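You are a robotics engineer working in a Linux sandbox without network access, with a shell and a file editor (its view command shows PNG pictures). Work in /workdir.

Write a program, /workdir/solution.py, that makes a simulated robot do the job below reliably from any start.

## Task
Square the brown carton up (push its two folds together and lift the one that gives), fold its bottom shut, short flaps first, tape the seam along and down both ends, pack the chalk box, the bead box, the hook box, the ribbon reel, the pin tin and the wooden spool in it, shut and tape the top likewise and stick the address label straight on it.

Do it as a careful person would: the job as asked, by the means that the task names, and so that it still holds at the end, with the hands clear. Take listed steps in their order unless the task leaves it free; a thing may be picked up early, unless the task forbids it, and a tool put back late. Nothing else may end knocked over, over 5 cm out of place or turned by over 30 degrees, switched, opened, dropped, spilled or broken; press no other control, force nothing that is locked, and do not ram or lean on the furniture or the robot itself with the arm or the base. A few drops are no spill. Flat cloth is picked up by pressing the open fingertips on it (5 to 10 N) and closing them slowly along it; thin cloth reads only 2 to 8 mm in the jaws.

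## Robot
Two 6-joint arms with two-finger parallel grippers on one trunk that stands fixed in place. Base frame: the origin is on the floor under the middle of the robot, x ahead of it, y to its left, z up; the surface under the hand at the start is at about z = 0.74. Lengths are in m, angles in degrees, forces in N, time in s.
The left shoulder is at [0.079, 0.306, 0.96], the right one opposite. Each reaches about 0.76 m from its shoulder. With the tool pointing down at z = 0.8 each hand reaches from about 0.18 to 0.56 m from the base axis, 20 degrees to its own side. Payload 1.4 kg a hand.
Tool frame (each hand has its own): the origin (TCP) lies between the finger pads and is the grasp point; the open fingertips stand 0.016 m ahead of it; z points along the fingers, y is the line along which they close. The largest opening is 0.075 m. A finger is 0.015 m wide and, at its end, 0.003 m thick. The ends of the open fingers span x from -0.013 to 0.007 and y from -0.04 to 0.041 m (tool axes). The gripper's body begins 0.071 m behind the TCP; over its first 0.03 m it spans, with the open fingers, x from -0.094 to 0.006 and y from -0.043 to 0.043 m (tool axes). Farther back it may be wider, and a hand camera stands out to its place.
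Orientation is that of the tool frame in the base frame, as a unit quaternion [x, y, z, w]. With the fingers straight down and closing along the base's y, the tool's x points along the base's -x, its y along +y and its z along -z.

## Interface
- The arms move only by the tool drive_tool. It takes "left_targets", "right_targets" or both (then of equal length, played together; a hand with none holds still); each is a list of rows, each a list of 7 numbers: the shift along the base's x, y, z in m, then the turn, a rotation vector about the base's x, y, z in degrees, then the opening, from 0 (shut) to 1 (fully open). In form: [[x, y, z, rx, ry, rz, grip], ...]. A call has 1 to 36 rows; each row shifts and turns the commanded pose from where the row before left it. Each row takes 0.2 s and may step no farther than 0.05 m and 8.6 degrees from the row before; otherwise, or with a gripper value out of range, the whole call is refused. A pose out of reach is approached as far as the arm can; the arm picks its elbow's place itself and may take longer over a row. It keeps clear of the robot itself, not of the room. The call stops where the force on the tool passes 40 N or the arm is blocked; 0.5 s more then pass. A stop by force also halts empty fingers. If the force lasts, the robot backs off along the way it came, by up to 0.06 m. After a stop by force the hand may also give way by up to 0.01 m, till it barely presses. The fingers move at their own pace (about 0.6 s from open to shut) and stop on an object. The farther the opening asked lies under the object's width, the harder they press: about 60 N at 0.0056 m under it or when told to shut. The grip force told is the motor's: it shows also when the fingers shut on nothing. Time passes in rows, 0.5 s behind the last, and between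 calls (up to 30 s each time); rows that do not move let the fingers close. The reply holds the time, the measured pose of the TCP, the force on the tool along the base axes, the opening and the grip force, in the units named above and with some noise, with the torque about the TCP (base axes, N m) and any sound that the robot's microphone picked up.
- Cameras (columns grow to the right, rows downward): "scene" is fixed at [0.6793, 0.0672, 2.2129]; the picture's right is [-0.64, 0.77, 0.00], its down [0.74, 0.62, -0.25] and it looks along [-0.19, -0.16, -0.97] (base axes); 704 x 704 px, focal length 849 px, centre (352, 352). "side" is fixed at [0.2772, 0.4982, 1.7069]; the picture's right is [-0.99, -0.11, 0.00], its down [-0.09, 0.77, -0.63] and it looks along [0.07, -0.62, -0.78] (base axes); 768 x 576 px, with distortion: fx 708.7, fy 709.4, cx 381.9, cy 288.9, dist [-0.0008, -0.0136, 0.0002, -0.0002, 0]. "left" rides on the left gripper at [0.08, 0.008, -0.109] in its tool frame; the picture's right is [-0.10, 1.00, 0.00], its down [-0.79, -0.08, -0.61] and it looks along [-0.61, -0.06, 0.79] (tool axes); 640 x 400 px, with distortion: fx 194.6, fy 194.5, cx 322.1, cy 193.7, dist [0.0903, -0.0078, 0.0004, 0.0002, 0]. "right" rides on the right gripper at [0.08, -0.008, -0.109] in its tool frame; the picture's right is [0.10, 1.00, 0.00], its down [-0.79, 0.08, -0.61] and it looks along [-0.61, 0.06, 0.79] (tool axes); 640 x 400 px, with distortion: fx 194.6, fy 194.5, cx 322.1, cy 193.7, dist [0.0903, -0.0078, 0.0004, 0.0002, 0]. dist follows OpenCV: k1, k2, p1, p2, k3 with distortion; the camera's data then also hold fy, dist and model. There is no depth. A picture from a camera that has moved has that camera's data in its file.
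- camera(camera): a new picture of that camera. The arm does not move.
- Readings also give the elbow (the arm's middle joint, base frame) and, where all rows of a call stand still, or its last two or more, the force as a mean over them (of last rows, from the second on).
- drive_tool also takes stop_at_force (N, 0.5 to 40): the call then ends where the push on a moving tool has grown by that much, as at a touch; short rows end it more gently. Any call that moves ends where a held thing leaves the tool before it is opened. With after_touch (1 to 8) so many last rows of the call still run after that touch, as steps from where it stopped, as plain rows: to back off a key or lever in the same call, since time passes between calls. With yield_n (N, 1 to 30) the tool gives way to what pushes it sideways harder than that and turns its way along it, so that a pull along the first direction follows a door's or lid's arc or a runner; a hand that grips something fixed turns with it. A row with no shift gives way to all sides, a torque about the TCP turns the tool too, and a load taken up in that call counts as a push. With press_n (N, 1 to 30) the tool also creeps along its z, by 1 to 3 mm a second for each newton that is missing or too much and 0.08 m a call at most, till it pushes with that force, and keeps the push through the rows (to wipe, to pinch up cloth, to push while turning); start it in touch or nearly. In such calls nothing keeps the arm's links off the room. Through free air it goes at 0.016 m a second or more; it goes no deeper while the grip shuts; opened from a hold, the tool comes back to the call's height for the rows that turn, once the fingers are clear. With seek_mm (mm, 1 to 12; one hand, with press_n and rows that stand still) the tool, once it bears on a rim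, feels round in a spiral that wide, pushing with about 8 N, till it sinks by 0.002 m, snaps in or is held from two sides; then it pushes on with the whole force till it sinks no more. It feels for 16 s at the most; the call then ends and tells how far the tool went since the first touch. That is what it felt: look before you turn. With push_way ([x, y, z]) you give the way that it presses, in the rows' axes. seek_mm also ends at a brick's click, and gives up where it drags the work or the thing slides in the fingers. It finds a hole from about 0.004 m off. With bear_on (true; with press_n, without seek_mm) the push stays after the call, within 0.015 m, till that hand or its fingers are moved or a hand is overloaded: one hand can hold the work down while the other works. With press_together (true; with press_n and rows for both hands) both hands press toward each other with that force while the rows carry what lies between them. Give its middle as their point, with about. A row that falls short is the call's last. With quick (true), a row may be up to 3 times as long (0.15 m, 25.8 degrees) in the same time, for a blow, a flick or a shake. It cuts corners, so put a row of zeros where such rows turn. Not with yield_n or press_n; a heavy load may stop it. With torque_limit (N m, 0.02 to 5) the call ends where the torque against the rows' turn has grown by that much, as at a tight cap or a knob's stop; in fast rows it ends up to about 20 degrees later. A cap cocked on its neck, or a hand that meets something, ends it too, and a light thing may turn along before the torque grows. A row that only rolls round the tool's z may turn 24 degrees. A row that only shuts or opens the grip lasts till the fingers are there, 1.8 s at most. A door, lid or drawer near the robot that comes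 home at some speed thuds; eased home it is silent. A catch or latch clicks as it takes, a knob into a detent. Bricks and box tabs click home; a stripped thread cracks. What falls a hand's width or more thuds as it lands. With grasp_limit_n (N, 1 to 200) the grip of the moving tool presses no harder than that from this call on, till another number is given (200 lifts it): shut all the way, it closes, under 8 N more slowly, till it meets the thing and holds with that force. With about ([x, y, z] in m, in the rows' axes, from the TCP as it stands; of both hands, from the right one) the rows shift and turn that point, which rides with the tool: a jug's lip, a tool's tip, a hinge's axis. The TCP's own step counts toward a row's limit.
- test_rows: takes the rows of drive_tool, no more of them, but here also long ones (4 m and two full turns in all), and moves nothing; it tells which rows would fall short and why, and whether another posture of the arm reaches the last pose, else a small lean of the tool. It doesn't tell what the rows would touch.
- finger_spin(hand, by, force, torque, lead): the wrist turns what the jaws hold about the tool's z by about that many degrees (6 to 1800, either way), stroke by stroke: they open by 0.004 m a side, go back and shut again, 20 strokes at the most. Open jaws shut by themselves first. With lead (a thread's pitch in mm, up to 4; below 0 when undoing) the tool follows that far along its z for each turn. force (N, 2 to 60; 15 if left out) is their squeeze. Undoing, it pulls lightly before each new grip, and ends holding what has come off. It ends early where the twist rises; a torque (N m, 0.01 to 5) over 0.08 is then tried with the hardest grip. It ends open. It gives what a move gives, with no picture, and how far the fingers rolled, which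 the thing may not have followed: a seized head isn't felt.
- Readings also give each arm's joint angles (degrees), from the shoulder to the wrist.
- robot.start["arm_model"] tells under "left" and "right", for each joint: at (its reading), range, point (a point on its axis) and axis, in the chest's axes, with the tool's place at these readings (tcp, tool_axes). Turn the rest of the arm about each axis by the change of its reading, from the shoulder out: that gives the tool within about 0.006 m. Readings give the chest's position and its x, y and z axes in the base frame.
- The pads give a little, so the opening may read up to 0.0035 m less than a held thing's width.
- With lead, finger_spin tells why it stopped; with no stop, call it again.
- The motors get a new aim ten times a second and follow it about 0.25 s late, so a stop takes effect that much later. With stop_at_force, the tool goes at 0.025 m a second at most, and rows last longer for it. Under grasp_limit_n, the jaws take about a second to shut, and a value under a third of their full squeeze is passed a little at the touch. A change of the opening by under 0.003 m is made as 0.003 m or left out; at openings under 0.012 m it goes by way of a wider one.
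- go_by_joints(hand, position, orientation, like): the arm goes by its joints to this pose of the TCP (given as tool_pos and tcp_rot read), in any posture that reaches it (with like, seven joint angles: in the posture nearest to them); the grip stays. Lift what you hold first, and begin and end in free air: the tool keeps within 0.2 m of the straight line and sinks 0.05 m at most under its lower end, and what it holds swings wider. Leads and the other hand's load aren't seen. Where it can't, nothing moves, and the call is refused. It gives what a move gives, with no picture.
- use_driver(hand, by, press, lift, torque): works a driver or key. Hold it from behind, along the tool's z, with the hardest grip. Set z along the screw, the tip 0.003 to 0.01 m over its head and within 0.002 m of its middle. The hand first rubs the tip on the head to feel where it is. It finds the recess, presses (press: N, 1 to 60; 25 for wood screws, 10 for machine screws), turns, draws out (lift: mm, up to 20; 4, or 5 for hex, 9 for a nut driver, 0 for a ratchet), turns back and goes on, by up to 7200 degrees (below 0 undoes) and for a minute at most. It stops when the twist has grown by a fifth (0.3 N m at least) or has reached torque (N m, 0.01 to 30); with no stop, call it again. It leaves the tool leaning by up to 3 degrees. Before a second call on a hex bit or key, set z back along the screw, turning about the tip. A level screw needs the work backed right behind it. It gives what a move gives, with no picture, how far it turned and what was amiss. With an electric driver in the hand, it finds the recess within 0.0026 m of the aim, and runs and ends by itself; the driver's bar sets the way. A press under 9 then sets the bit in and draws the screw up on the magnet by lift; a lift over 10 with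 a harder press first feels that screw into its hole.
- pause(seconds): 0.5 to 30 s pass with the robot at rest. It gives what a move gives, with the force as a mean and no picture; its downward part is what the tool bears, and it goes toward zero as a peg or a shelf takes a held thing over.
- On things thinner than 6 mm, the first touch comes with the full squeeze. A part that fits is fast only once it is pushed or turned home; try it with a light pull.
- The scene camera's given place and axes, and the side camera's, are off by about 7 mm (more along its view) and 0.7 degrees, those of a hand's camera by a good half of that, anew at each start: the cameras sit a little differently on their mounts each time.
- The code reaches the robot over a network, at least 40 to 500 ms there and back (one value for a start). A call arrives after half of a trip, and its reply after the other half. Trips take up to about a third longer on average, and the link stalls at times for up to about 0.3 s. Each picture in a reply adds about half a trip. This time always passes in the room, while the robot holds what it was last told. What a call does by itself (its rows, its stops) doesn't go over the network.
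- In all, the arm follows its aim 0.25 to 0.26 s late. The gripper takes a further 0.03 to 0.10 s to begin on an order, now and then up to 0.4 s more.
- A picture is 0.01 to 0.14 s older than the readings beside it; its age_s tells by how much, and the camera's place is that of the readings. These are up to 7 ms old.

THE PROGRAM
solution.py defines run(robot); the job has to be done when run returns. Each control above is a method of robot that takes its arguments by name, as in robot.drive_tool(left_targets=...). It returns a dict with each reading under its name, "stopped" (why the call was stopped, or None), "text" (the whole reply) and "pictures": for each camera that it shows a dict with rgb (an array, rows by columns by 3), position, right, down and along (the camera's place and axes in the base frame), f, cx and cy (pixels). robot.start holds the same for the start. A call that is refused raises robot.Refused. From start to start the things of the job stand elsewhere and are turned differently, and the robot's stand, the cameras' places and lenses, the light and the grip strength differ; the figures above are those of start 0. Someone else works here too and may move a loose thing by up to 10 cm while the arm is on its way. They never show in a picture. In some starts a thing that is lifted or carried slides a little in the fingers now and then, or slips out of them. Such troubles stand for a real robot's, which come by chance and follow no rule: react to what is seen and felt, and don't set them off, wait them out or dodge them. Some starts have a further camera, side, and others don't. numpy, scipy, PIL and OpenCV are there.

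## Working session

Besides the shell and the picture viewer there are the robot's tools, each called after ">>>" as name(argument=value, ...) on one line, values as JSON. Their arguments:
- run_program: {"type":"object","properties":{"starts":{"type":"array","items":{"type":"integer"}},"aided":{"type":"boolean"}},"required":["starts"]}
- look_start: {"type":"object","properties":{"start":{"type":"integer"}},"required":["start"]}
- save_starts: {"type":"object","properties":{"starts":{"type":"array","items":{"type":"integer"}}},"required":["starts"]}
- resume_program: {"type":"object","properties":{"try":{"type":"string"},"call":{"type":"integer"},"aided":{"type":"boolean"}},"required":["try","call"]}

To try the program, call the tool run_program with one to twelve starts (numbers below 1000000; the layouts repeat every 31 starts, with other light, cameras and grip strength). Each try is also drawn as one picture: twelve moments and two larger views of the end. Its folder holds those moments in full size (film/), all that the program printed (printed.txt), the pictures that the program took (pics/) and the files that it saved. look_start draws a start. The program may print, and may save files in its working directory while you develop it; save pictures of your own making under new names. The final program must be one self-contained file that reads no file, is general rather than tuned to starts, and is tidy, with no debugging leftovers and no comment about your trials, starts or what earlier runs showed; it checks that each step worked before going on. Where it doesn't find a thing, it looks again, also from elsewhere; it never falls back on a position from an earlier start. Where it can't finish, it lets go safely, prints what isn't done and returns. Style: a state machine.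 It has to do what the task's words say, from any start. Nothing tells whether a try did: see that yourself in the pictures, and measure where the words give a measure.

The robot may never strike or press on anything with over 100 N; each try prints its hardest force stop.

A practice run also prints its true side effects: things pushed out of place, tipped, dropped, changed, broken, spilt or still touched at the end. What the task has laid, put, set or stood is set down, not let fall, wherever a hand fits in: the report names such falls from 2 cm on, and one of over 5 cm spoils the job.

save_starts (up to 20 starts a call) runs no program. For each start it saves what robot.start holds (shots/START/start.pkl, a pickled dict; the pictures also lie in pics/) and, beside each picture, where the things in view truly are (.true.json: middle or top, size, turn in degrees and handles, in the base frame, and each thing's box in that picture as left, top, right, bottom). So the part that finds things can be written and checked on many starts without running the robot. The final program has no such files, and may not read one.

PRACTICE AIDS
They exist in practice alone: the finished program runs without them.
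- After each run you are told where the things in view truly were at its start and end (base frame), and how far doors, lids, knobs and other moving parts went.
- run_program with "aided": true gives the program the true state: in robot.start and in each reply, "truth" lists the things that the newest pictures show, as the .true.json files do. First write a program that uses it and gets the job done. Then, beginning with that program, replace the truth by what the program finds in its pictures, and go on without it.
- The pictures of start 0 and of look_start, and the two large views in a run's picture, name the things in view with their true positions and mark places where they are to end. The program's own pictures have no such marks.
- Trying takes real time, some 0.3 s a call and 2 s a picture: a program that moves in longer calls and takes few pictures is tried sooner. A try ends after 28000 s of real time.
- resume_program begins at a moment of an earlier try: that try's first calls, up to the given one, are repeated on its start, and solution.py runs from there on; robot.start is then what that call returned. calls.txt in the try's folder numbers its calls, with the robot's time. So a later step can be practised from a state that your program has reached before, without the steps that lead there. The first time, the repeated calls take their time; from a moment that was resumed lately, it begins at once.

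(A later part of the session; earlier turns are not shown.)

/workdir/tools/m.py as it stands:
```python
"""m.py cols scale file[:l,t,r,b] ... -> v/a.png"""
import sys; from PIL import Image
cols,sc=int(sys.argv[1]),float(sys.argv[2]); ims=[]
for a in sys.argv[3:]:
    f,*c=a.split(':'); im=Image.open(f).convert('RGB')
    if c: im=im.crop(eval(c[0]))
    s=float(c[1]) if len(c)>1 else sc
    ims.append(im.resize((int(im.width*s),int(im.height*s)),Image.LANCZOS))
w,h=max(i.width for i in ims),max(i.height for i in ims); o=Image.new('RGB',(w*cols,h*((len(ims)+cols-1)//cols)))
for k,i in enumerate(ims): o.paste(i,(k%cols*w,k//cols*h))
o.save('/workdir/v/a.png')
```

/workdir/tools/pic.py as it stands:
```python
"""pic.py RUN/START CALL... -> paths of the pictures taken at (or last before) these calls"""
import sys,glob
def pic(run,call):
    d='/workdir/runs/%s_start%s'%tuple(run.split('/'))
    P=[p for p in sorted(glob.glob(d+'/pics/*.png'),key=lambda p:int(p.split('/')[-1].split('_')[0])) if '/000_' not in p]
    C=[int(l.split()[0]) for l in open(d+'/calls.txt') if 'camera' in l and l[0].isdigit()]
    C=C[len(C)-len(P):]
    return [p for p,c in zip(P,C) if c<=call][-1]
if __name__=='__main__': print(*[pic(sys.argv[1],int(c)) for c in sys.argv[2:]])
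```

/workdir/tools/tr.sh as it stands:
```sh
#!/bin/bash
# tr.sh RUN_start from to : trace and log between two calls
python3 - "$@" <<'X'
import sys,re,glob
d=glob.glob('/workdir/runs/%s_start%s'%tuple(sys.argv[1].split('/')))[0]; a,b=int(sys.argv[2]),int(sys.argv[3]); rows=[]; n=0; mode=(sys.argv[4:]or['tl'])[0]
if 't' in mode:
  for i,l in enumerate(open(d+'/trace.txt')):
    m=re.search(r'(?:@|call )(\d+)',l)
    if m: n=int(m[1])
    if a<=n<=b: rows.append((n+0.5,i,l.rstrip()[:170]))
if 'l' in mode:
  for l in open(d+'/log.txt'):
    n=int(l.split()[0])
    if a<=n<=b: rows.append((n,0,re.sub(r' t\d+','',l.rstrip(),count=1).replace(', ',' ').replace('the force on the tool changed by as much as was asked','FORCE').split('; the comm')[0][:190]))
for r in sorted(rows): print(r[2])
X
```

>>> run_program(starts=[9,10,12,13,14,17,18,19], aided=true)

```text
start 9: the program ran to its end; ended at 1703 s after 967 calls; force stops 0; side effects: none; picture: runs/095_start9/film.png
truly, at the start (base frame, m): brown carton middle [0.542, -0.178, 0.742], turned -88.0 degrees; chalk box middle [0.525, 0.144, 0.752], turned 166.0 degrees; brown carton inside top [0.498, -0.179, 0.818], turned -88.0 degrees; bead box middle [0.436, -0.03, 0.757], turned 11.0 degrees; hook box middle [0.582, 0.065, 0.75], turned -179.0 degrees; ribbon reel middle [0.422, 0.117, 0.754], turned -90.0 degrees; pin tin middle [0.508, 0.044, 0.753], turned 165.0 degrees; wooden spool middle [0.345, 0.12, 0.76], turned 12.0 degrees; address label middle [0.678, 0.103, 0.815], turned -85.0 degrees; cone holder middle [0.38, 0.427, 0.757], turned -88.0 degrees; brown carton left bottom flap middle [0.456, -0.145, 0.748], turned to 0.0 degrees (shut 90.0, open 0.0); brown carton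 front bottom flap middle [0.453, -0.18, 0.742], turned to 0.0 degrees (shut 90.0, open 0.0); cone holder middle [0.382, 0.367, 0.757], turned -88.0 degrees; felt pad middle [0.376, 0.503, 0.744], turned -88.0 degrees; cone holder middle [0.384, 0.307, 0.757], turned -88.0 degrees; felt pad middle [0.373, 0.586, 0.744], turned -88.0 degrees
truly, at the end (base frame, m): brown carton middle [0.55, -0.169, 0.792], turned -52.0 degrees; brown carton inside top [0.49, -0.216, 0.748], turned -52.0 degrees; bead box middle [0.514, -0.193, 0.76], turned 38.0 degrees; hook box middle [0.479, -0.146, 0.757], turned -50.0 degrees; ribbon reel middle [0.444, -0.191, 0.761], turned -137.0 degrees; pin tin middle [0.506, -0.268, 0.76], turned 74.0 degrees; wooden spool middle [0.466, -0.243, 0.764], turned -2.0 degrees; address label middle [0.468, -0.239, 0.845], turned -143.0 degrees; cone holder middle [0.38, 0.427, 0.757], turned -88.0 degrees; cone holder middle [0.382, 0.367, 0.757], turned -88.0 degrees; cone holder middle [0.384, 0.307, 0.757], turned -88.0 degrees; felt pad middle [0.376, 0.503, 0.744], turned -88.0 degrees; spool rod middle [0.48, 0.256, 0.794], turned -88.0 degrees; thread guide bar middle [0.466, 0.47, 0.746], turned -88.0 degrees; cone holder middle [0.387, 0.247, 0.757], turned -88.0 degrees; felt pad middle [0.373, 0.586, 0.744], turned -88.0 degrees
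truly, parts that move: brown carton left bottom flap turns from 90 (shut) to 0 (open) degrees: 0 at the start, 0 to 164.1 on the way, 89.7 at the end; brown carton front bottom flap turns from 90 (shut) to 0 (open) degrees: 0 at the start, -4.6 to 90.3 on the way, 90 at the end; brown carton left wall turns from 90 (shut) to 0 (open) degrees: 2 at the start, 2 to 90.8 on the way, 87.5 at the end; brown carton left top flap turns from 90 (shut) to 0 (open) degrees: 0 at the start, 0 to 146.5 on the way, 90 at the end; brown carton front top flap turns from 90 (shut) to 0 (open) degrees: 0 at the start, -1.5 to 90.3 on the way, 90.2 at the end; brown carton back bottom flap turns from 90 (shut) to 0 (open) degrees: 0 at the start, -3.2 to 90.3 on the way, 90 at the end; brown carton back wall turns from 90 (shut) to 0 (open) degrees: 178 at the start, 89.2 to 178 on the way, 92.5 at the end; brown carton right bottom flap turns from 90 (shut) to 0 (open) degrees: -0 at the start, -1 to 165.5 on the way, 89.7 at the end
@964 Done.
END call 967 t1702 cpu85 mem298 [0.55, -

start 10: the program ran to its end; ended at 413 s after 264 calls; force stops 0; side effects: none; picture: runs/095_start10/film.png
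truly, at the start (base frame, m): brown carton middle [0.452, -0.231, 0.742], turned -116.0 degrees; chalk box middle [0.312, 0.013, 0.752], turned 26.0 degrees; brown carton inside top [0.412, -0.211, 0.818], turned -116.0 degrees; bead box middle [0.396, 0.029, 0.757], turned 12.0 degrees; hook box middle [0.505, -0.017, 0.75], turned -82.0 degrees; ribbon reel middle [0.349, 0.142, 0.754], turned -127.0 degrees; pin tin middle [0.541, 0.106, 0.753], turned -166.0 degrees; wooden spool middle [0.591, -0.072, 0.76], turned -36.0 degrees; address label middle [0.655, 0.078, 0.815], turned -94.0 degrees; cone holder middle [0.321, 0.407, 0.757], turned -89.0 degrees; cone holder middle [0.322, 0.347, 0.757], turned -89.0 degrees; felt pad middle [0.32, 0.483, 0.744], turned -89.0 degrees; cone holder middle [0.323, 0.287, 0.757], turned -89.0 degrees; thread guide bar middle [0.409, 0.449, 0.746], turned -89.0 degrees; brown carton front bottom flap middle [0.372, -0.192, 0.742], turned to 0.0 degrees (shut 90.0, open 0.0); brown carton left bottom flap middle [0.391, -0.162, 0.748], turned to 0.0 degrees (shut 90.0, open 0.0)
truly, at the end (base frame, m): brown carton middle [0.326, -0.184, 0.866], turned -76.0 degrees; chalk box middle [0.312, 0.013, 0.752], turned 26.0 degrees; brown carton inside top [0.4, -0.166, 0.911], turned -76.0 degrees; bead box middle [0.396, 0.029, 0.757], turned 12.0 degrees; hook box middle [0.505, -0.017, 0.75], turned -82.0 degrees; ribbon reel middle [0.349, 0.142, 0.754], turned -127.0 degrees; pin tin middle [0.541, 0.106, 0.753], turned -166.0 degrees; wooden spool middle [0.369, 0.08, 0.76], turned 33.0 degrees; address label middle [0.655, 0.078, 0.815], turned -94.0 degrees; brown carton front bottom flap middle [0.326, -0.184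, 0.955], turned to -0.0 degrees (shut 90.0, open 0.0); brown carton right bottom flap middle [0.428, -0.287, 0.951], turned to -0.0 degrees (shut 90.0, open 0.0); brown carton back bottom flap middle [0.478, -0.173, 0.955], turned to 1.4 degrees (shut 90.0, open 0.0); cone holder middle [0.321, 0.407, 0.757], turned -89.0 degrees; brown carton left bottom flap middle [0.377, -0.07, 0.951], turned to 0.2 degrees (shut 90.0, open 0.0); cone holder middle [0.322, 0.347, 0.757], turned -89.0 degrees; brown carton right wall middle [0.428, -0.287, 0.866], turned to 80.3 degrees (shut 90.0, open 0.0)
truly, parts that move: brown carton front bottom flap turns from 90 (shut) to 0 (open) degrees: 0 at the start, -0.1 to 0 on the way, -0 at the end; brown carton left bottom flap turns from 90 (shut) to 0 (open) degrees: 0 at the start, 0 to 0.2 on the way, 0.2 at the end; brown carton left wall turns from 90 (shut) to 0 (open) degrees: 2 at the start, 2 to 89.1 on the way, 80.3 at the end; brown carton back bottom flap turns from 90 (shut) to 0 (open) degrees: 0 at the start, -2.4 to 10.1 on the way, 1.4 at the end; brown carton back wall turns from 90 (shut) to 0 (open) degrees: 178 at the start, 90.9 to 178 on the way, 99.7 at the end; brown carton right bottom flap turns from 90 (shut) to 0 (open) degrees: -0 at the start, -0 to -0 on the way, -0 at the end; brown carton left top flap turns from 90 (shut) to 0 (open) degrees: 0 at the start, 0 to 0 on the way, -0 at the end; brown carton front top flap turns from 90 (shut) to 0 (open) degrees: 0 at the start, 0 to 0 on the way, 0 at the end
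@261 Not done: shutting and taping the bottom, packing the chalk box, packing the bead box, packing the hook b
END call 264 t412 cpu41 mem262 [0.326, -

start 12: the program ran to its end; ended at 608 s after 382 calls; force stops 0; side effects: none; picture: runs/095_start12/film.png
truly, at the start (base frame, m): brown carton middle [0.429, -0.177, 0.742], turned -89.0 degrees; chalk box middle [0.448, 0.167, 0.752], turned -74.0 degrees; brown carton inside top [0.384, -0.178, 0.818], turned -89.0 degrees; bead box middle [0.423, -0.013, 0.757], turned -129.0 degrees; hook box middle [0.615, -0.03, 0.75], turned 65.0 degrees; ribbon reel middle [0.563, 0.081, 0.754], turned -67.0 degrees; pin tin middle [0.348, 0.027, 0.753], turned 24.0 degrees; wooden spool middle [0.379, 0.144, 0.76], turned -7.0 degrees; address label middle [0.661, 0.133, 0.815], turned -88.0 degrees; cone holder middle [0.387, 0.455, 0.757], turned -96.0 degrees; cone holder middle [0.38, 0.396, 0.757], turned -96.0 degrees; felt pad middle [0.395, 0.531, 0.744], turned -96.0 degrees; thread guide bar middle [0.479, 0.486, 0.746], turned -96.0 degrees; cone holder middle [0.374, 0.336, 0.757], turned -96.0 degrees; felt pad middle [0.404, 0.613, 0.744], turned -96.0 degrees; brown carton left bottom flap middle [0.343, -0.144, 0.748], turned to 0.0 degrees (shut 90.0, open 0.0)
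truly, at the end (base frame, m): brown carton middle [0.495, -0.293, 0.866], turned -49.0 degrees; chalk box middle [0.448, 0.167, 0.752], turned -74.0 degrees; brown carton inside top [0.552, -0.243, 0.911], turned -49.0 degrees; bead box middle [0.423, -0.002, 0.757], turned -129.0 degrees; hook box middle [0.615, -0.03, 0.75], turned 65.0 degrees; ribbon reel middle [0.563, 0.081, 0.754], turned -67.0 degrees; pin tin middle [0.348, 0.027, 0.753], turned 24.0 degrees; wooden spool middle [0.379, 0.144, 0.76], turned -7.0 degrees; address label middle [0.661, 0.133, 0.815], turned -88.0 degrees; brown carton front bottom flap middle [0.514, -0.277, 0.946], turned to 41.4 degrees (shut 90.0, open 0.0); cone holder middle [0.38, 0.396, 0.757], turned -96.0 degrees; cone holder middle [0.387, 0.455, 0.757], turned -96.0 degrees; cone holder middle [0.374, 0.336, 0.757], turned -96.0 degrees; spool rod middle [0.461, 0.271, 0.794], turned -96.0 degrees; brown carton left bottom flap middle [0.505, -0.191, 0.914], turned to 88.5 degrees (shut 90.0, open 0.0); cone holder middle [0.368, 0.276, 0.757], turned -96.0 degrees
truly, parts that move: brown carton left bottom flap turns from 90 (shut) to 0 (open) degrees: 0 at the start, -1.5 to 162.6 on the way, 88.5 at the end; brown carton left wall turns from 90 (shut) to 0 (open) degrees: 2 at the start, 2 to 92.4 on the way, 87.4 at the end; brown carton front bottom flap turns from 90 (shut) to 0 (open) degrees: 0 at the start, -5 to 82.4 on the way, 41.4 at the end; brown carton left top flap turns from 90 (shut) to 0 (open) degrees: 0 at the start, 0 to 2.5 on the way, 1.3 at the end; brown carton front top flap turns from 90 (shut) to 0 (open) degrees: 0 at the start, 0 to 1.3 on the way, 1.3 at the end; brown carton back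 bottom flap turns from 90 (shut) to 0 (open) degrees: 0 at the start, -6.8 to 52 on the way, 27.8 at the end; brown carton back wall turns from 90 (shut) to 0 (open) degrees: 178 at the start, 87.6 to 178 on the way, 92.6 at the end; brown carton back top flap turns from 90 (shut) to 0 (open) degrees: 0 at the start, 0 to 0 on the way, 0 at the end
@221 fold_long: a long flap has not bent
@251 fold_long: a long flap has not bent
@300 tape: there is no room to hold the flaps down
@323 tape: there is no room to hold the flaps down
@346 tape: there is no room to hold the flaps down
@369 tape: there is no room to hold the flaps down
@379 Not done: shutting and taping the bottom, packing the chalk box, packing the bead box, packing the hook b
END call 382 t608 cpu36 mem261 [0.495, -

start 13: the program ran to its end; ended at 1641 s after 986 calls; force stops 0; side effects: none; picture: runs/095_start13/film.png
truly, at the start (base frame, m): brown carton middle [0.478, -0.051, 0.742], turned -93.0 degrees; chalk box middle [0.445, 0.13, 0.752], turned 64.0 degrees; brown carton inside top [0.433, -0.048, 0.818], turned -93.0 degrees; bead box middle [0.318, 0.27, 0.757], turned -11.0 degrees; hook box middle [0.529, 0.133, 0.75], turned -121.0 degrees; ribbon reel middle [0.405, 0.274, 0.754], turned -13.0 degrees; pin tin middle [0.368, 0.158, 0.753], turned 74.0 degrees; wooden spool middle [0.616, 0.263, 0.76], turned 104.0 degrees; address label middle [0.649, 0.136, 0.815], turned -81.0 degrees; spool rod middle [0.424, 0.354, 0.794], turned -94.0 degrees; spool rod middle [0.466, 0.351, 0.794], turned -94.0 degrees; cone holder middle [0.331, 0.356, 0.757], turned -94.0 degrees; spool rod middle [0.508, 0.348, 0.794], turned -94.0 degrees; brown carton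 front bottom flap middle [0.389, -0.046, 0.742], turned to 0.0 degrees (shut 90.0, open 0.0); brown carton left bottom flap middle [0.395, -0.011, 0.748], turned to 0.0 degrees (shut 90.0, open 0.0); cone holder middle [0.335, 0.416, 0.757], turned -94.0 degrees
truly, at the end (base frame, m): brown carton middle [0.538, -0.153, 0.792], turned -57.0 degrees; chalk box middle [0.533, -0.213, 0.759], turned -56.0 degrees; brown carton inside top [0.474, -0.194, 0.748], turned -57.0 degrees; bead box middle [0.502, -0.177, 0.76], turned -147.0 degrees; hook box middle [0.475, -0.129, 0.757], turned -58.0 degrees; ribbon reel middle [0.431, -0.166, 0.761], turned 168.0 degrees; pin tin middle [0.361, 0.118, 0.763], turned -175.0 degrees; wooden spool middle [0.444, -0.212, 0.764], turned -164.0 degrees; address label middle [0.447, -0.212, 0.845], turned -148.0 degrees; spool rod middle [0.424, 0.354, 0.794], turned -94.0 degrees; cone holder middle [0.335, 0.416, 0.757], turned -94.0 degrees; spool rod middle [0.466, 0.351, 0.794], turned -94.0 degrees; cone holder middle [0.331, 0.356, 0.757], turned -94.0 degrees; cone holder middle [0.34, 0.476, 0.757], turned -94.0 degrees; cone holder middle [0.344, 0.536, 0.757], turned -94.0 degrees; spool rod middle [0.508, 0.348, 0.794], turned -94.0 degrees
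truly, parts that move: brown carton front bottom flap turns from 90 (shut) to 0 (open) degrees: 0 at the start, -4.8 to 90.3 on the way, 90 at the end; brown carton left bottom flap turns from 90 (shut) to 0 (open) degrees: 0 at the start, -1.3 to 164.5 on the way, 89.7 at the end; brown carton back bottom flap turns from 90 (shut) to 0 (open) degrees: 0 at the start, -3 to 90.3 on the way, 90 at the end; brown carton left wall turns from 90 (shut) to 0 (open) degrees: 2 at the start, 2 to 89.9 on the way, 88.3 at the end; brown carton back wall turns from 90 (shut) to 0 (open) degrees: 178 at the start, 90.1 to 178 on the way, 91.7 at the end; brown carton left top flap turns from 90 (shut) to 0 (open) degrees: 0 at the start, -0.3 to 146.6 on the way, 90 at the end; brown carton front top flap turns from 90 (shut) to 0 (open) degrees: 0 at the start, -3.6 to 90.3 on the way, 90.2 at the end; brown carton back top flap turns from 90 (shut) to 0 (open) degrees: 0 at the start, 0 to 90.3 on the way, 90.3 at the end
@500 fetch: the fingers missed the bead box
@516 fetch: the bead box is not where it was seen
@634 fetch: stopped in row 5 (left hand): the held thing left the tool; the commanded pose is now the measured
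@983 Done.
END call 986 t1640 cpu67 mem242 [0.538,

start 14: the program ran to its end; ended at 362 s after 260 calls; force stops 0; side effects: none; picture: runs/095_start14/film.png
truly, at the start (base frame, m): brown carton middle [0.514, -0.075, 0.742], turned -82.0 degrees; chalk box middle [0.448, 0.191, 0.752], turned 169.0 degrees; brown carton inside top [0.47, -0.081, 0.818], turned -82.0 degrees; bead box middle [0.621, 0.197, 0.757], turned -106.0 degrees; hook box middle [0.549, 0.182, 0.75], turned 96.0 degrees; ribbon reel middle [0.343, 0.133, 0.754], turned 7.0 degrees; pin tin middle [0.522, 0.095, 0.753], turned -147.0 degrees; wooden spool middle [0.671, -0.023, 0.76], turned -35.0 degrees; address label middle [0.716, 0.092, 0.815], turned -84.0 degrees; brown carton left bottom flap middle [0.425, -0.052, 0.748], turned to 0.0 degrees (shut 90.0, open 0.0); brown carton front bottom flap middle [0.426, -0.087, 0.742], turned to 0.0 degrees (shut 90.0, open 0.0); brown carton back bottom flap middle [0.447, -0.235, 0.751], turned to 0.0 degrees (shut 90.0, open 0.0); brown carton left wall middle [0.509, -0.04, 0.748], turned to 2.0 degrees (shut 90.0, open 0.0); cone holder middle [0.4, 0.47, 0.757], turned -94.0 degrees; cone holder middle [0.396, 0.41, 0.757], turned -94.0 degrees; brown carton back wall middle [0.535, -0.223, 0.751], turned to 178.0 degrees (shut 90.0, open 0.0)
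truly, at the end (base frame, m): brown carton middle [0.343, -0.19, 0.866], turned -73.0 degrees; chalk box middle [0.448, 0.191, 0.752], turned 169.0 degrees; brown carton inside top [0.416, -0.168, 0.911], turned -73.0 degrees; bead box middle [0.621, 0.197, 0.757], turned -106.0 degrees; hook box middle [0.549, 0.182, 0.75], turned 96.0 degrees; ribbon reel middle [0.343, 0.133, 0.754], turned 7.0 degrees; pin tin middle [0.522, 0.095, 0.753], turned -147.0 degrees; wooden spool middle [0.344, 0.042, 0.76], turned 20.0 degrees; address label middle [0.716, 0.092, 0.815], turned -84.0 degrees; brown carton front bottom flap middle [0.343, -0.19, 0.955], turned to -0.0 degrees (shut 90.0, open 0.0); brown carton right bottom flap middle [0.451, -0.288, 0.951], turned to -0.0 degrees (shut 90.0, open 0.0); brown carton back bottom flap middle [0.495, -0.171, 0.955], turned to 0.5 degrees (shut 90.0, open 0.0); brown carton left bottom flap middle [0.387, -0.073, 0.951], turned to 0.0 degrees (shut 90.0, open 0.0); cone holder middle [0.396, 0.41, 0.757], turned -94.0 degrees; cone holder middle [0.392, 0.35, 0.757], turned -94.0 degrees; cone holder middle [0.4, 0.47, 0.757], turned -94.0 degrees
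truly, parts that move: brown carton left bottom flap turns from 90 (shut) to 0 (open) degrees: 0 at the start, 0 to 0 on the way, 0 at the end; brown carton front bottom flap turns from 90 (shut) to 0 (open) degrees: 0 at the start, -0.1 to 0 on the way, -0 at the end; brown carton back bottom flap turns from 90 (shut) to 0 (open) degrees: 0 at the start, -1.5 to 9.9 on the way, 0.5 at the end; brown carton left wall turns from 90 (shut) to 0 (open) degrees: 2 at the start, 2 to 89.6 on the way, 79.9 at the end; brown carton back wall turns from 90 (shut) to 0 (open) degrees: 178 at the start, 90.4 to 178 on the way, 100.1 at the end; brown carton left top flap turns from 90 (shut) to 0 (open) degrees: 0 at the start, 0 to 0 on the way, 0 at the end; brown carton front top flap turns from 90 (shut) to 0 (open) degrees: 0 at the start, 0 to 1.4 on the way, 1.3 at the end; brown carton right bottom flap turns from 90 (shut) to 0 (open) degrees: -0 at the start, -0 to -0 on the way, -0 at the end
@257 Not done: shutting and taping the bottom, packing the chalk box, packing the bead box, packing the hook b
END call 260 t362 cpu33 mem226 [0.343, -

start 17: the program ran to its end; ended at 366 s after 261 calls; force stops 0; side effects: none; picture: runs/095_start17/film.png
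truly, at the start (base frame, m): brown carton middle [0.498, -0.207, 0.742], turned -97.0 degrees; chalk box middle [0.454, 0.016, 0.752], turned -136.0 degrees; brown carton inside top [0.453, -0.202, 0.818], turned -97.0 degrees; bead box middle [0.486, 0.095, 0.757], turned -176.0 degrees; hook box middle [0.689, -0.026, 0.75], turned -180.0 degrees; ribbon reel middle [0.422, 0.159, 0.754], turned 178.0 degrees; pin tin middle [0.572, -0.031, 0.753], turned 24.0 degrees; wooden spool middle [0.577, 0.145, 0.76], turned -119.0 degrees; address label middle [0.755, 0.067, 0.815], turned -95.0 degrees; brown carton front bottom flap middle [0.409, -0.196, 0.742], turned to 0.0 degrees (shut 90.0, open 0.0); brown carton left bottom flap middle [0.417, -0.162, 0.748], turned to 0.0 degrees (shut 90.0, open 0.0); brown carton back bottom flap middle [0.392, -0.345, 0.751], turned to 0.0 degrees (shut 90.0, open 0.0); cone holder middle [0.453, 0.435, 0.757], turned -96.0 degrees; cone holder middle [0.447, 0.375, 0.757], turned -96.0 degrees; cone holder middle [0.441, 0.315, 0.757], turned -96.0 degrees; felt pad middle [0.461, 0.51, 0.744], turned -96.0 degrees
truly, at the end (base frame, m): brown carton middle [0.363, -0.212, 0.866], turned -74.0 degrees; chalk box middle [0.454, 0.016, 0.752], turned -136.0 degrees; brown carton inside top [0.437, -0.191, 0.911], turned -74.0 degrees; bead box middle [0.486, 0.095, 0.757], turned -176.0 degrees; hook box middle [0.413, 0.077, 0.75], turned 161.0 degrees; ribbon reel middle [0.422, 0.159, 0.754], turned 178.0 degrees; pin tin middle [0.572, -0.031, 0.753], turned 24.0 degrees; wooden spool middle [0.577, 0.145, 0.76], turned -119.0 degrees; address label middle [0.755, 0.067, 0.815], turned -95.0 degrees; brown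 carton front bottom flap middle [0.363, -0.212, 0.955], turned to -0.0 degrees (shut 90.0, open 0.0); brown carton right bottom flap middle [0.47, -0.31, 0.951], turned to -0.0 degrees (shut 90.0, open 0.0); brown carton left bottom flap middle [0.408, -0.095, 0.951], turned to 0.0 degrees (shut 90.0, open 0.0); brown carton back bottom flap middle [0.515, -0.193, 0.955], turned to 0.7 degrees (shut 90.0, open 0.0); cone holder middle [0.447, 0.375, 0.757], turned -96.0 degrees; cone holder middle [0.453, 0.435, 0.757], turned -96.0 degrees; brown carton right wall middle [0.471, -0.31, 0.866], turned to 80.6 degrees (shut 90.0, open 0.0)
truly, parts that move: brown carton front bottom flap turns from 90 (shut) to 0 (open) degrees: 0 at the start, -0.1 to 0 on the way, -0 at the end; brown carton left bottom flap turns from 90 (shut) to 0 (open) degrees: 0 at the start, 0 to 0 on the way, 0 at the end; brown carton back bottom flap turns from 90 (shut) to 0 (open) degrees: 0 at the start, -2.6 to 9.6 on the way, 0.7 at the end; brown carton left wall turns from 90 (shut) to 0 (open) degrees: 2 at the start, 2 to 89.5 on the way, 80.6 at the end; brown carton back wall turns from 90 (shut) to 0 (open) degrees: 178 at the start, 90.3 to 178 on the way, 99.4 at the end; brown carton left top flap turns from 90 (shut) to 0 (open) degrees: 0 at the start, 0 to 0 on the way, -0 at the end; brown carton front top flap turns from 90 (shut) to 0 (open) degrees: 0 at the start, 0 to 0 on the way, 0 at the end; brown carton right bottom flap turns from 90 (shut) to 0 (open) degrees: -0 at the start, -0 to -0 on the way, -0 at the end
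@258 Not done: shutting and taping the bottom, packing the chalk box, packing the bead box, packing the hook b
END call 261 t366 cpu32 mem213 [0.363, -

start 18: the program ran to its end; ended at 1828 s after 965 calls; force stops 0; side effects: none; picture: runs/095_start18/film.png
truly, at the start (base frame, m): brown carton middle [0.494, -0.138, 0.742], turned -66.0 degrees; chalk box middle [0.315, -0.002, 0.752], turned 98.0 degrees; brown carton inside top [0.453, -0.156, 0.818], turned -66.0 degrees; bead box middle [0.539, 0.172, 0.757], turned 30.0 degrees; hook box middle [0.449, 0.107, 0.75], turned -69.0 degrees; ribbon reel middle [0.291, 0.207, 0.754], turned -39.0 degrees; pin tin middle [0.368, 0.244, 0.753], turned 91.0 degrees; wooden spool middle [0.443, 0.22, 0.76], turned -151.0 degrees; address label middle [0.641, 0.184, 0.815], turned -79.0 degrees; spool rod middle [0.415, 0.336, 0.794], turned -90.0 degrees; spool rod middle [0.457, 0.335, 0.794], turned -90.0 degrees; cone holder middle [0.322, 0.331, 0.757], turned -90.0 degrees; spool rod middle [0.499, 0.335, 0.794], turned -90.0 degrees; rod block middle [0.51, 0.335, 0.754], turned -90.0 degrees; cone holder middle [0.322, 0.391, 0.757], turned -90.0 degrees; spool rod middle [0.541, 0.335, 0.794], turned -90.0 degrees
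truly, at the end (base frame, m): brown carton middle [0.585, -0.145, 0.792], turned -43.0 degrees; chalk box middle [0.593, -0.206, 0.759], turned 136.0 degrees; brown carton inside top [0.533, -0.201, 0.748], turned -43.0 degrees; bead box middle [0.565, -0.167, 0.76], turned -135.0 degrees; hook box middle [0.511, -0.139, 0.757], turned -43.0 degrees; ribbon reel middle [0.518, -0.221, 0.757], turned 69.0 degrees; pin tin middle [0.557, -0.25, 0.76], turned 83.0 degrees; wooden spool middle [0.513, -0.227, 0.792], turned -42.0 degrees; address label middle [0.514, -0.227, 0.845], turned -133.0 degrees; spool rod middle [0.415, 0.336, 0.794], turned -90.0 degrees; cone holder middle [0.322, 0.391, 0.757], turned -90.0 degrees; cone holder middle [0.323, 0.451, 0.757], turned -90.0 degrees; spool rod middle [0.457, 0.335, 0.794], turned -90.0 degrees; cone holder middle [0.322, 0.331, 0.757], turned -90.0 degrees; cone holder middle [0.323, 0.511, 0.757], turned -90.0 degrees; spool rod middle [0.499, 0.335, 0.794], turned -90.0 degrees
truly, parts that move: brown carton left bottom flap turns from 90 (shut) to 0 (open) degrees: 0 at the start, -1.5 to 162.3 on the way, 89.7 at the end; brown carton front bottom flap turns from 90 (shut) to 0 (open) degrees: 0 at the start, -4.1 to 90.3 on the way, 90 at the end; brown carton left wall turns from 90 (shut) to 0 (open) degrees: 2 at the start, 2 to 92.4 on the way, 87.4 at the end; brown carton left top flap turns from 90 (shut) to 0 (open) degrees: 0 at the start, -1.3 to 160.6 on the way, 90 at the end; brown carton front top flap turns from 90 (shut) to 0 (open) degrees: 0 at the start, -1.5 to 90.3 on the way, 90.2 at the end; brown carton back bottom flap turns from 90 (shut) to 0 (open) degrees: 0 at the start,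 -2.5 to 90.3 on the way, 90 at the end; brown carton back wall turns from 90 (shut) to 0 (open) degrees: 178 at the start, 87.6 to 178 on the way, 92.6 at the end; brown carton back top flap turns from 90 (shut) to 0 (open) degrees: 0 at the start, 0 to 90.3 on the way, 90.3 at the end
@514 stow: the hand does not get into the carton
@785 tape: the tape does not run along the whole seam and down both ends
@962 Done.
END call 965 t1828 cpu60 mem300 [0.585,

start 19: the program ran to its end; ended at 498 s after 289 calls; force stops 0; side effects: none; picture: runs/095_start19/film.png
truly, at the start (base frame, m): brown carton middle [0.406, -0.128, 0.742], turned -87.0 degrees; chalk box middle [0.458, 0.04, 0.752], turned 20.0 degrees; brown carton inside top [0.362, -0.13, 0.818], turned -87.0 degrees; bead box middle [0.36, 0.038, 0.757], turned -97.0 degrees; hook box middle [0.566, -0.001, 0.75], turned 10.0 degrees; ribbon reel middle [0.281, 0.199, 0.754], turned -128.0 degrees; pin tin middle [0.261, 0.011, 0.753], turned 7.0 degrees; wooden spool middle [0.427, 0.21, 0.76], turned -134.0 degrees; address label middle [0.575, 0.129, 0.815], turned -87.0 degrees; brown carton back wall middle [0.413, -0.278, 0.751], turned to 178.0 degrees (shut 90.0, open 0.0); brown carton back bottom flap middle [0.324, -0.282, 0.751], turned to 0.0 degrees (shut 90.0, open 0.0); brown carton front bottom flap middle [0.318, -0.132, 0.742], turned to 0.0 degrees (shut 90.0, open 0.0); brown carton left wall middle [0.405, -0.093, 0.748], turned to 2.0 degrees (shut 90.0, open 0.0); brown carton left bottom flap middle [0.32, -0.097, 0.748], turned to 0.0 degrees (shut 90.0, open 0.0); spool rod middle [0.362, 0.3, 0.794], turned -87.0 degrees; brown carton back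 top flap middle [0.502, -0.274, 0.751], turned to 0.0 degrees (shut 90.0, open 0.0)
truly, at the end (base frame, m): brown carton middle [0.344, -0.194, 0.866], turned -73.0 degrees; chalk box middle [0.458, 0.04, 0.752], turned 20.0 degrees; brown carton inside top [0.417, -0.172, 0.911], turned -73.0 degrees; bead box middle [0.36, 0.038, 0.757], turned -97.0 degrees; hook box middle [0.566, -0.001, 0.75], turned 10.0 degrees; ribbon reel middle [0.281, 0.199, 0.754], turned -128.0 degrees; pin tin middle [0.261, 0.011, 0.753], turned 7.0 degrees; wooden spool middle [0.427, 0.21, 0.76], turned -134.0 degrees; address label middle [0.575, 0.129, 0.815], turned -87.0 degrees; brown carton front bottom flap middle [0.344, -0.194, 0.955], turned to -0.0 degrees (shut 90.0, open 0.0); brown carton right bottom flap middle [0.452, -0.291, 0.951], turned to -0.0 degrees (shut 90.0, open 0.0); spool rod middle [0.362, 0.3, 0.794], turned -87.0 degrees; brown carton back bottom flap middle [0.496, -0.174, 0.955], turned to 0.6 degrees (shut 90.0, open 0.0); spool rod middle [0.404, 0.302, 0.794], turned -87.0 degrees; brown carton left bottom flap middle [0.387, -0.077, 0.951], turned to 0.1 degrees (shut 90.0, open 0.0); spool rod middle [0.446, 0.304, 0.794], turned -87.0 degrees
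truly, parts that move: brown carton back wall turns from 90 (shut) to 0 (open) degrees: 178 at the start, 89.8 to 178 on the way, 99.8 at the end; brown carton back bottom flap turns from 90 (shut) to 0 (open) degrees: 0 at the start, -2.4 to 9.5 on the way, 0.6 at the end; brown carton front bottom flap turns from 90 (shut) to 0 (open) degrees: 0 at the start, -0.1 to 0 on the way, -0 at the end; brown carton left wall turns from 90 (shut) to 0 (open) degrees: 2 at the start, 2 to 89.3 on the way, 80.2 at the end; brown carton left bottom flap turns from 90 (shut) to 0 (open) degrees: 0 at the start, 0 to 0.1 on the way, 0.1 at the end; brown carton back top flap turns from 90 (shut) to 0 (open) degrees: 0 at the start, 0 to 0 on the way, 0 at the end; brown carton front top flap turns from 90 (shut) to 0 (open) degrees: 0 at the start, 0 to 1.3 on the way, 1.3 at the end; brown carton left top flap turns from 90 (shut) to 0 (open) degrees: 0 at the start, 0 to 0 on the way, -0 at the end
@286 Not done: shutting and taping the bottom, packing the chalk box, packing the bead box, packing the hook b
END call 289 t497 cpu33 mem214 [0.344, -
```

```bash
cd /workdir; cat v/dr_2.txt v/dr_3.txt; for s in 10 9 12 13 18; do echo --- $s; awk '/== stand/{p=1} /== fold_short/{exit} p' runs/095_start$s/trace.txt | head -16 | cut -c1-150; done; grep -n "set_down\|84" bak/src094/job2.py
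```

```text
1 t1373 cpu10 lifts11 stand the carton up 3; crease a short flap 1 | take_gun: a pose is out of the reach of the right arm at reach:197<loaded:228<aim:61<play:86<run:107<line:115<shift:127<lift_gun:24 return_gun: a pose is out of the reach of the right arm at reach:197<go:34<lay_gun:29 Not done: sticking t
23 t1335 cpu8 lifts11  | square: no clear way for the right arm at route:204<travel:210<go_both:42<open_up:84 Done.
25 t345 cpu6 lifts0 turn the tape gun round -4; turn the tape gun round -3 | take_gun: NR turn the tape gun round at required:12<req:53 Not done: shutting a
27 t1457 cpu10 lifts10 square the carton -6 | square: NR square the carton at open_up:83 Done.
0 t86 cpu4 lifts1  | square: no clear way for the right arm at route:204<travel:210<go_both:42<open_up:84 at route:204<travel:210<park:215<park:30<free_hands:253 While letting go: no clear way for the right arm Not done: shutting a
6 t352 cpu2 lifts0 turn the tape gun round 0 | take_gun: NR turn the tape gun round at required:12<req:53 Not done: shutting a
8 t62 cpu1 lifts0 slide the carton 0; slide the carton -4; slide the carton -8 | make_room: NR slide the carton at slide_flat:37 Not done: shutting a
1 t1366 cpu10 lifts11 stand the carton up 3 | take_gun: a pose is out of the reach of the right arm at reach:197<loaded:228<aim:61<play:86<run:107<line:115<shift:127<lift_gun:24 return_gun: a pose is out of the reach of the right arm at reach:197<go:34<lay_gun:29 Not done: sticking t
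3 t1369 cpu7 lifts12 turn the tape gun round 2 | Done.
11 t1355 cpu7 lifts12 turn the tape gun round 3 | Done.
15 t1318 cpu7 lifts9 tape the seam 4; bend a flap 2 | Done.
25 t350 cpu2 lifts0 turn the tape gun round -19; turn the tape gun round -23; turn the tape gun round -20 | take_gun: NR turn the tape gun round at required:12<req:53 Not done: shutting a
27 t231 cpu3 lifts1 square the carton -8; square the carton -1; slide the carton 3 | square: NR square the carton at open_up:83 Not done: shutting a
6 t1393 cpu6 lifts12 turn the tape gun round 2 | Done.
8 t62 cpu1 lifts0 slide the carton 0; slide the carton -13; slide the carton -14; slide the carton -20 | make_room: NR slide the carton at slide_flat:37 Not done: shutting a
20 t1400 cpu8 lifts10  | square: no clear way for the right arm at route:204<travel:210<go_both:42<open_up:84 Done.
--- 10
== stand call 93 t179 cpu12
  see@94 pin tin scene 0.57 [ 0 -3] 0
    goal [ 0.4   -0.17   0.866] -78.0
    raise (30, -90, 0.02)
  fit@99 slr (0.452 -0.253 -116) sk72  sup0.74 n491 | [0 0 0] y-116.0 t0 sk72
  fit@107 slr (0.387 -0.214 -78) sk73 N1 F4 sup0.53 n524 | [ 0 -1 -2] y-78.0 t85 sk73 bB4
  fit@107 slr (0.387 -0.214 -78) sk73 F4 sup0.53 n528 | [ 0 -1 -4] y-78.0 t85 sk73 bB4
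  fit@111 slr (0.385 -0.191 -78) sk90 F5 sup0.61 n516 | [ 0 -1 -2] y-78.0 t85 sk89 bB5
  fit@119 slr (0.395 -0.176 -80) sk79 L1 R1 N2 F1 sup0.71 n563 | [ 0 -2  0] y-79.0 t90 sk79 bB1
== stand call 119 t222 cpu16
  see@120 pin tin scene 0.57 [ 0 -3] 0
    goal [ 0.4   -0.17   0.866] -78.0
    raise (30, -90, 0.02)
  fit@124 slr (0.394 -0.175 -79) sk79 L1 F1 sup0.58 n490 | [ 0 -1  0] y-79.0 t90 sk79 bB1
  fit@124 slr (0.394 -0.175 -80) sk79 L1 F1 sup0.60 n490 | [-1 -1  0] y-79.0 t90 sk79 bB1
  fit@131 slr (0.389 -0.202 -78) sk78 L1 F2 sup0.57 n504 | [-1 -1 -3] y-78.0 t83 sk78 bB3
--- 9
== stand call 82 t155 cpu11
  see@83 tape gun scene 0.90 [ 0 11] -2
  see@83 wooden spool scene 0.19 [ 16 -25] 0
  see@83 wooden spool scene 0.63 [13 -3] 0
    review wooden spool 0.625 [0.0068 0.0324 0.    ]
    goal [ 0.44  -0.19   0.866] -86.0
    raise (30, -90, 0.02)
  fit@88 slr (0.548 -0.201 -89) sk72  sup0.78 n544 | [-1  0  0] y-89.0 t0 sk72 lB1
  fit@96 slr (0.426 -0.232 -86) sk72 L2 F4 sup0.59 n725 | [ 0 -1 -2] y-86.0 t83 sk72 bB4 lB1
  fit@96 slr (0.426 -0.232 -86) sk72 L2 F4 sup0.59 n720 | [ 0  0 -2] y-86.0 t83 sk72 bB4 lB1
  fit@100 slr (0.425 -0.207 -86) sk90 L2 F5 sup0.56 n677 | [ 0 -1 -2] y-85.0 t83 sk89 bB4 lB1
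  fit@100 slr (0.425 -0.207 -86) sk90 L1 F5 sup0.56 n677 | [ 0 -1 -2] y-85.0 t83 sk89 bB4 lB1
  fit@108 slr (0.434 -0.209 -82) sk83 L2 sup0.70 n767 | [0 0 0] y-82.0 t90 sk83 lB1
== stand call 108 t202 cpu16
  see@109 tape gun scene 0.90 [ 0 11] -2
  see@109 wooden spool scene 0.59 [ 8 -2] 0
--- 12
== stand call 75 t134 cpu10
    goal [ 0.42  -0.19   0.866] -78.0
    raise (37, -90, 0.02)
  fit@81 slr (0.439 -0.202 -91) sk72 N-2 sup0.76 n469 | [ 1 -1  0] y-91.0 t0 sk72
  fit@89 slr (0.411 -0.234 -77) sk72 F3 sup0.70 n631 | [ 0 -2 -2] y-77.0 t84 sk71 bB3
  fit@94 slr (0.408 -0.209 -77) sk89 N1 F4 sup0.72 n599 | [ 1 -1 -1] y-77.0 t83 sk89 bB4
  fit@101 slr (0.418 -0.208 -75) sk85 R2 N2 F1 sup0.89 n658 | [ 1 -1  0] y-74.0 t90 sk84 bB1
== stand call 101 t174 cpu13
--- 13
== stand call 113 t163 cpu13
  see@114 pin tin scene 0.50 [0 1] 0
    goal [ 0.42  -0.17   0.866] -78.0
    raise (30, -90, 0.02)
  fit@118 slr (0.451 -0.074 -95) sk71 L1 sup0.70 n654 | [-1  3  0] y-95.0 t0 sk72
  fit@126 slr (0.407 -0.215 -78) sk73 F4 sup0.66 n488 | [-1  0 -2] y-78.0 t85 sk72 bB4
  fit@131 slr (0.404 -0.193 -78) sk89 F5 sup0.62 n489 | [-1  0 -3] y-77.0 t84 sk88 bB5
  fit@138 slr (0.411 -0.187 -75) sk81 L1 F1 sup0.74 n610 | [ 0 -1  0] y-75.0 t90 sk80 fT2
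== stand call 138 t200 cpu15
    goal [ 0.42  -0.17   0.866] -78.0
    raise (30, -90, 0.02)
  fit@144 slr (0.411 -0.186 -75) sk81 F1 sup0.66 n350 | [-1  0  0] y-75.0 t90 sk80
  fit@152 slr (0.411 -0.200 -78) sk78 F2 sup0.65 n506 | [ 0 -1 -3] y-78.0 t81 sk78 bB2
  fit@156 slr (0.409 -0.182 -77) sk88 F2 sup0.65 n475 | [ 0  0 -2] y-77.0 t81 sk87 bB1
  fit@160 slr (0.409 -0.176 -77) sk89 F2 sup0.65 n466 | [ 1 -1 -2] y-77.0 t81 sk89 bB2
  fit@167 slr (0.421 -0.175 -73) sk82 F2 sup0.78 n693 | [0 1 0] y-73.0 t90 sk82 bB2
--- 18
== stand call 110 t189 cpu12
    goal [ 0.42  -0.17   0.866] -78.0
    raise (30, -90, 0.02)
  fit@115 slr (0.525 -0.147 -83) sk72  sup0.67 n702 | [0 0 0] y-84.0 t0 sk72
  fit@123 slr (0.408 -0.216 -78) sk73 F4 sup0.67 n557 | [ 0  0 -1] y-78.0 t84 sk72 bB4
  fit@127 slr (0.405 -0.193 -78) sk89 N1 F4 sup0.74 n546 | [0 1 0] y-78.0 t83 sk89 bB4
  fit@135 slr (0.413 -0.188 -74) sk80 R1 F1 sup0.78 n806 | [1 1 0] y-74.0 t90 sk80
== stand call 135 t231 cpu15
    goal [ 0.42  -0.17   0.866] -78.0
    raise (30, -90, 0.02)
  fit@141 slr (0.412 -0.188 -74) sk80  sup0.67 n401 | [1 1 0] y-74.0 t90 sk80
  fit@149 slr (0.412 -0.200 -78) sk79 F3 sup0.72 n584 | [ 0  0 -1] y-78.0 t83 sk79 bB3
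  fit@153 slr (0.409 -0.185 -78) sk90 F3 sup0.72 n538 | [ 1  1 -1] y-78.0 t82 sk89 bB3
  fit@160 slr (0.422 -0.185 -75) sk85 F1 sup0.81 n761 | [1 0 0] y-75.0 t90 sk84 bB1
== stand call 160 t272 cpu17
93:        self.carton = C.but(skew=84)
131:        arms.line('right', on_far_flap(tilted(leaning, -6), 84, option[1]), step=0.005)
```

```bash
cd /workdir; tools/tr.sh 095/13 490 520 t | cut -c1-170; echo ...; tools/tr.sh 095/13 622 660 t | cut -c1-170; echo; tools/tr.sh 095/12 185 300 t | cut -c1-170
```

```text
== fetch call 491 t789 cpu42
    lift bead box ('left', 0, (0, 0, np.float64(0.0), 0))
  see@493 bead box left 0.87 [ 6 30] -2
    width 0.0 [0.0006 0.     0.0012]
Trouble in fetch: the fingers missed the bead box
   at call 500 lift_item:25<fetch:203
  fit@509 slr (0.420 -0.177 -72) sk92 L1 N1 F2 sup0.71 n491 | [1 2 2] y-72.0 t90 sk87 bT1
== stand call 510 t820 cpu43
== fetch call 511 t820 cpu43
    lift bead box ('left', 0, (0, 0, np.float64(0.0), 0))
  see@513 bead box left 0.28 [31 20] -39
Trouble in fetch: the bead box is not where it was seen
   at call 516 approach:111<lift_item:16<fetch:203
...
  peek@624 [1 0 2] y-72.0 t90 sk87 bB90 bT1 fB90 lB90
== fetch call 626 t1052 cpu49
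    lift pin tin ('left', 0, (0, 0, np.float64(0.0), 0))
  see@628 pin tin left 0.82 [0 0] 0
    width 0.0454 [ 0.0011  0.0001 -0.0008]
Trouble in fetch: stopped in row 5 (left hand): the held thing left the tool; the commanded pose is now the measured one
   at call 634 run:109<travel:211<go:37<put_item:42<fetch:204
  fit@643 slr (0.420 -0.177 -72) sk92 L1 R-1 N1 sup0.73 n492 | [2 2 2] y-72.0 t90 sk87 fT-2
  see@644 pin tin scene 0.48 [  2 -19] 0
  see@644 pin tin on its side scene 0.68 [ 422 -133] -86
  see@644 pin tin scene 0.42 [  97 -181] 0
  see@644 pin tin on its side scene 0.74 [  73 -232] 12
    seek pin tin on its side 0.676 pin tin on its side 0.7406
== stand call 645 t1082 cpu50
== fetch call 646 t1082 cpu51
    lift wooden spool ('left', 15, (-43, 0, np.int64(7), 0))
  see@648 wooden spool left 0.80 [-2 -1] 0
    width 0.0359 [0.0023 0.0001 0.0022]
== fetch call 657 t1105 cpu51
    lift wooden spool ('right', np.float64(153.17279863837462), (4, 0, 0, 0))

  fit@185 slr (0.419 -0.208 -71) sk88 L94 R94 F-2 sup0.85 n591 | [0 1 0] y-70.0 t90 sk87 bB-1 fB-1 lB93 rB91
== fold_long call 185 t290 cpu18
    goal [ 0.475 -0.22   0.866] -52.0
    bend N ('left', 20, 0.098, 1)
  fit@190 slr (0.419 -0.209 -71) sk87 L94 R92 F-2 sup0.86 n646 | [1 0 0] y-70.0 t90 sk87 bB-1 fB-1 lB93 rB91
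    trial [ 0.0036 -0.001   0.0024 -0.0037 -1.6424 -0.0861] [-2.3  1.7  3.5]
  peek@196 [-73  37 -16] y-51.0 t94 sk88 bB-1 fB82 lB90 rB89
  fit@204 slr (0.479 -0.224 -53) sk87 L92 R91 N43 F-1 sup0.89 n563 | [ 0 -1  0] y-52.0 t90 sk87 bB-1 fB42 lB90 rB89
    bend F ('left', 20, 0.098, -1)
  fit@208 slr (0.479 -0.224 -53) sk88 L91 R91 N43 F-1 sup0.89 n554 | [ 0 -1  0] y-52.0 t90 sk87 bB-1 fB42 lB90 rB89
    trial [-0.0013 -0.0038  0.0017 -1.6637  1.5835 -0.2124] [ 1.2 -0.2  3.3]
  peek@214 [-35   7   1] y-56.0 t59 sk87 bB52 fB42 lB88 lT2 rB89
  fit@221 slr (0.490 -0.219 -36) sk88 L91 R91 N43 F48 sup0.08 n103 | [-69  -7   0] y-35.0 t90 sk88 bB26 fB41 lB88 lT1 rB88
  fit@221 slr (0.558 -0.211 -36) sk88 L89 R92 N42 F26 sup0.89 n576 | [1 0 0] y-35.0 t90 sk88 bB26 fB41 lB88 lT1 rB88
Trouble in fold_long: a long flap has not bent
   at call 221 fold_long:130
  fit@230 slr (0.558 -0.211 -36) sk88 L90 R101 N42 F26 sup0.85 n619 | [1 0 0] y-35.0 t90 sk88 bB26 fB41 lB88 lT1 rB88
  fit@230 slr (0.400 -0.208 -70) sk101 L94 R103 sup0.04 n41 | [-177   26    0] y-35.0 t90 sk88 bB26 fB41 lB88 lT1 rB88
== fold_long call 231 t354 cpu22
    goal [ 0.475 -0.22   0.866] -52.0
    bend F ('left', 20, 0.098, -1)
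  fit@237 slr (0.559 -0.212 -35) sk88 L89 R102 N42 F25 sup0.87 n510 | [ 1 -1  0] y-35.0 t90 sk88 bB26 fB41 lB88 lT1 rB88
    trial [-0.0003 -0.0025  0.0017 -1.1405  0.703  -0.1145] [ 0.2 -0.3  3.3]
  peek@243 [61  0  2] y-55.0 t59 sk88 bB52 fB42 lB88 lT2 rB88
  fit@251 slr (0.542 -0.249 -48) sk88 L89 R102 N56 F69 sup0.36 n336 | [-11  -8   0] y-47.0 t90 sk87 bB27 fB41 lB88 lT1 rB88
  fit@251 slr (0.554 -0.242 -47) sk88 L90 R91 N42 F27 sup0.88 n563 | [ 1 -1  0] y-47.0 t90 sk87 bB27 fB41 lB88 lT1 rB88
Trouble in fold_long: a long flap has not bent
   at call 251 fold_long:130
  fit@260 slr (0.553 -0.243 -47) sk87 L91 R92 N43 F27 sup0.85 n579 | [ 1 -1  0] y-47.0 t90 sk87 bB27 fB41 lB88 lT1 rB88
  fit@260 slr (0.553 -0.242 -47) sk87 L91 R93 N43 F27 sup0.85 n578 | [ 1 -1  0] y-47.0 t90 sk87 bB27 fB41 lB88 lT1 rB88
== fold_long call 261 t400 cpu26
    goal [ 0.475 -0.22   0.866] -52.0
    bend F ('left', 20, 0.098, -1)
  fit@266 slr (0.554 -0.243 -47) sk87 L91 R91 N42 F27 sup0.86 n625 | [ 1 -2  0] y-47.0 t90 sk87 bB27 fB41 lB88 lT1 rB88
    trial [-0.001  -0.004   0.0023 -1.2277  1.2675  0.0474] [-1.1  0.8  2.9]
  peek@272 [ 43 -18   2] y-55.0 t59 sk87 bB52 fB42 lB88 lT2 rB89
  fit@280 slr (0.552 -0.245 -49) sk86 L90 R92 N43 F41 sup0.70 n470 | [-3  1  0] y-49.0 t90 sk87 bB28 fB41 lB88 lT1 rB88
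== take_gun call 280 t425 cpu27
  see@282 tape gun right 0.81 [-3  0] -1
  peek@285 [-3  1  0] y-49.0 t90 sk87 bB28 fB41 fT1 lB88 lT1
  peek@287 [-3  1  0] y-49.0 t90 sk87 bB28 fB41 lB88 lT1 gun err(uvw) [ 5  2 -1] y3.0 t0 | est y2 t0
  peek@290 [-3  1  0] y-49.0 t90 sk87 bB28 fB41 fT1 lB88 lT1 gun err(uvw) [4 2 0] y30.0 t1 | est y30 t1
== take_gun call 293 t444 cpu28
  see@295 tape gun right 0.67 [ 2 -2] -1
  peek@298 [-3  1  0] y-49.0 t90 sk87 bB28 fB41 fT1 lB88 lT1
  peek@300 [-3  1  0] y-49.0 t90 sk87 bB28 fB41 fT1 lB88 lT1 gun err(uvw) [3 4 1] y31.0 t0 | est y29 t1
== tape call 300 t458 cpu29
Trouble in tape: there is no room to hold the flaps down
   at call 300 required:12<tape_seam:61<tape:146
```

```bash
cd /workdir; grep -h -A3 "bend F" runs/09[45]_start*/trace.txt | grep peek | cut -c1-90; python3 tools/pic.py 095/12 214; python3 tools/pic.py 095/13 644; python3 tools/m.py 2 2.5 "$(python3 tools/pic.py 095/12 214):(180,230,460,500)" "$(python3 tools/pic.py 095/13 644):(250,230,530,500)"; tools/tr.sh 095/12 208 217 l
```

```text
  peek@269 [-6 -3 -3] y-52.0 t87 sk88 bB82 fB43 lB90 rB90 
  peek@836 [-2  3 -3] y-52.0 t91 sk87 bT42 fB90 fT83 lB90 lT95 
  peek@243 [ 4  7 -6] y-52.0 t86 sk87 bB82 fB41 lB89 rB90 
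  peek@761 [-1 -1 -5] y-52.0 t92 sk88 bT42 fB90 fT84 lB90 lT90 
  peek@275 [-1 -2 -3] y-53.0 t87 sk87 bB82 fB42 lB91 rB90 
  peek@251 [-3  1 -2] y-52.0 t88 sk87 bB83 fB42 lB90 lT1 rB90 
  peek@212 [-1  1 -3] y-53.0 t87 sk88 bB82 fB42 lB90 rB90 
  peek@761 [2 1 1] y-57.0 t90 sk88 bT42 fB90 fT84 lB90 lT90 
  peek@214 [-35   7   1] y-56.0 t59 sk87 bB52 fB42 lB88 lT2 rB89 
  peek@243 [61  0  2] y-55.0 t59 sk88 bB52 fB42 lB88 lT2 rB88 
  peek@272 [ 43 -18   2] y-55.0 t59 sk87 bB52 fB42 lB88 lT2 rB89 
  peek@330 [ 2  6 -4] y-52.0 t87 sk87 bB82 fB42 lB89 rB90 
  peek@817 [-2  0 -4] y-58.0 t92 sk88 bT41 fB90 fT84 lB90 lT90 
  peek@274 [-16  10  -5] y-51.0 t85 sk92 bB82 fB42 lB90 rB89 
  peek@730 [0 3 1] y-43.0 t90 sk87 bT42 fB90 fT85 lB90 lT90 
  peek@337 [-1  3 -4] y-53.0 t86 sk87 bB81 fB42 lB89 rB90 
  peek@793 [ 3  2 -7] y-52.0 t92 sk88 bB90 bT42 fB90 fT83 lB90 lT90 
/workdir/runs/095_start12/pics/236_scene.png
/workdir/runs/095_start13/pics/677_scene.png
209 bend:188<fold_long:128 L4 [0.4816 -0.1144 0.9965] F[0.6 0.2 0.0] w0.0346
210 pinch:107<bend:189 L1 [0.4817 -0.114 0.9961] F[-1.2 2.4 -0.4] w0.0026
211 bend:191<fold_long:128 L1 [0.4821 -0.1138 0.9966] F[-0.8 0.9 -0.6] w0.0026
212 bend:198<fold_long:128 L6 [0.4543 -0.1288 0.9984] F[1.2 -0.2 3.3] w0.0026
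213 bend:204<fold_long:128 L12 [0.4093 -0.1534 0.9864] F[-1.8 -1.9 9.5] w0.0029
215 bend:206<fold_long:128 L8 [0.4429 -0.1407 1.0171] F[3.6 -0.9 5.3] w0.0029
216 let_go:112<bend:208 L1 [0.4397 -0.1393 1.0009] F[-0.6 0.3 3.8] w0.0281
217 let_go:113<bend:208 L3 [0.4023 -0.1138 0.9984] F[1.2 -1.7 0.7] w0.0281
```

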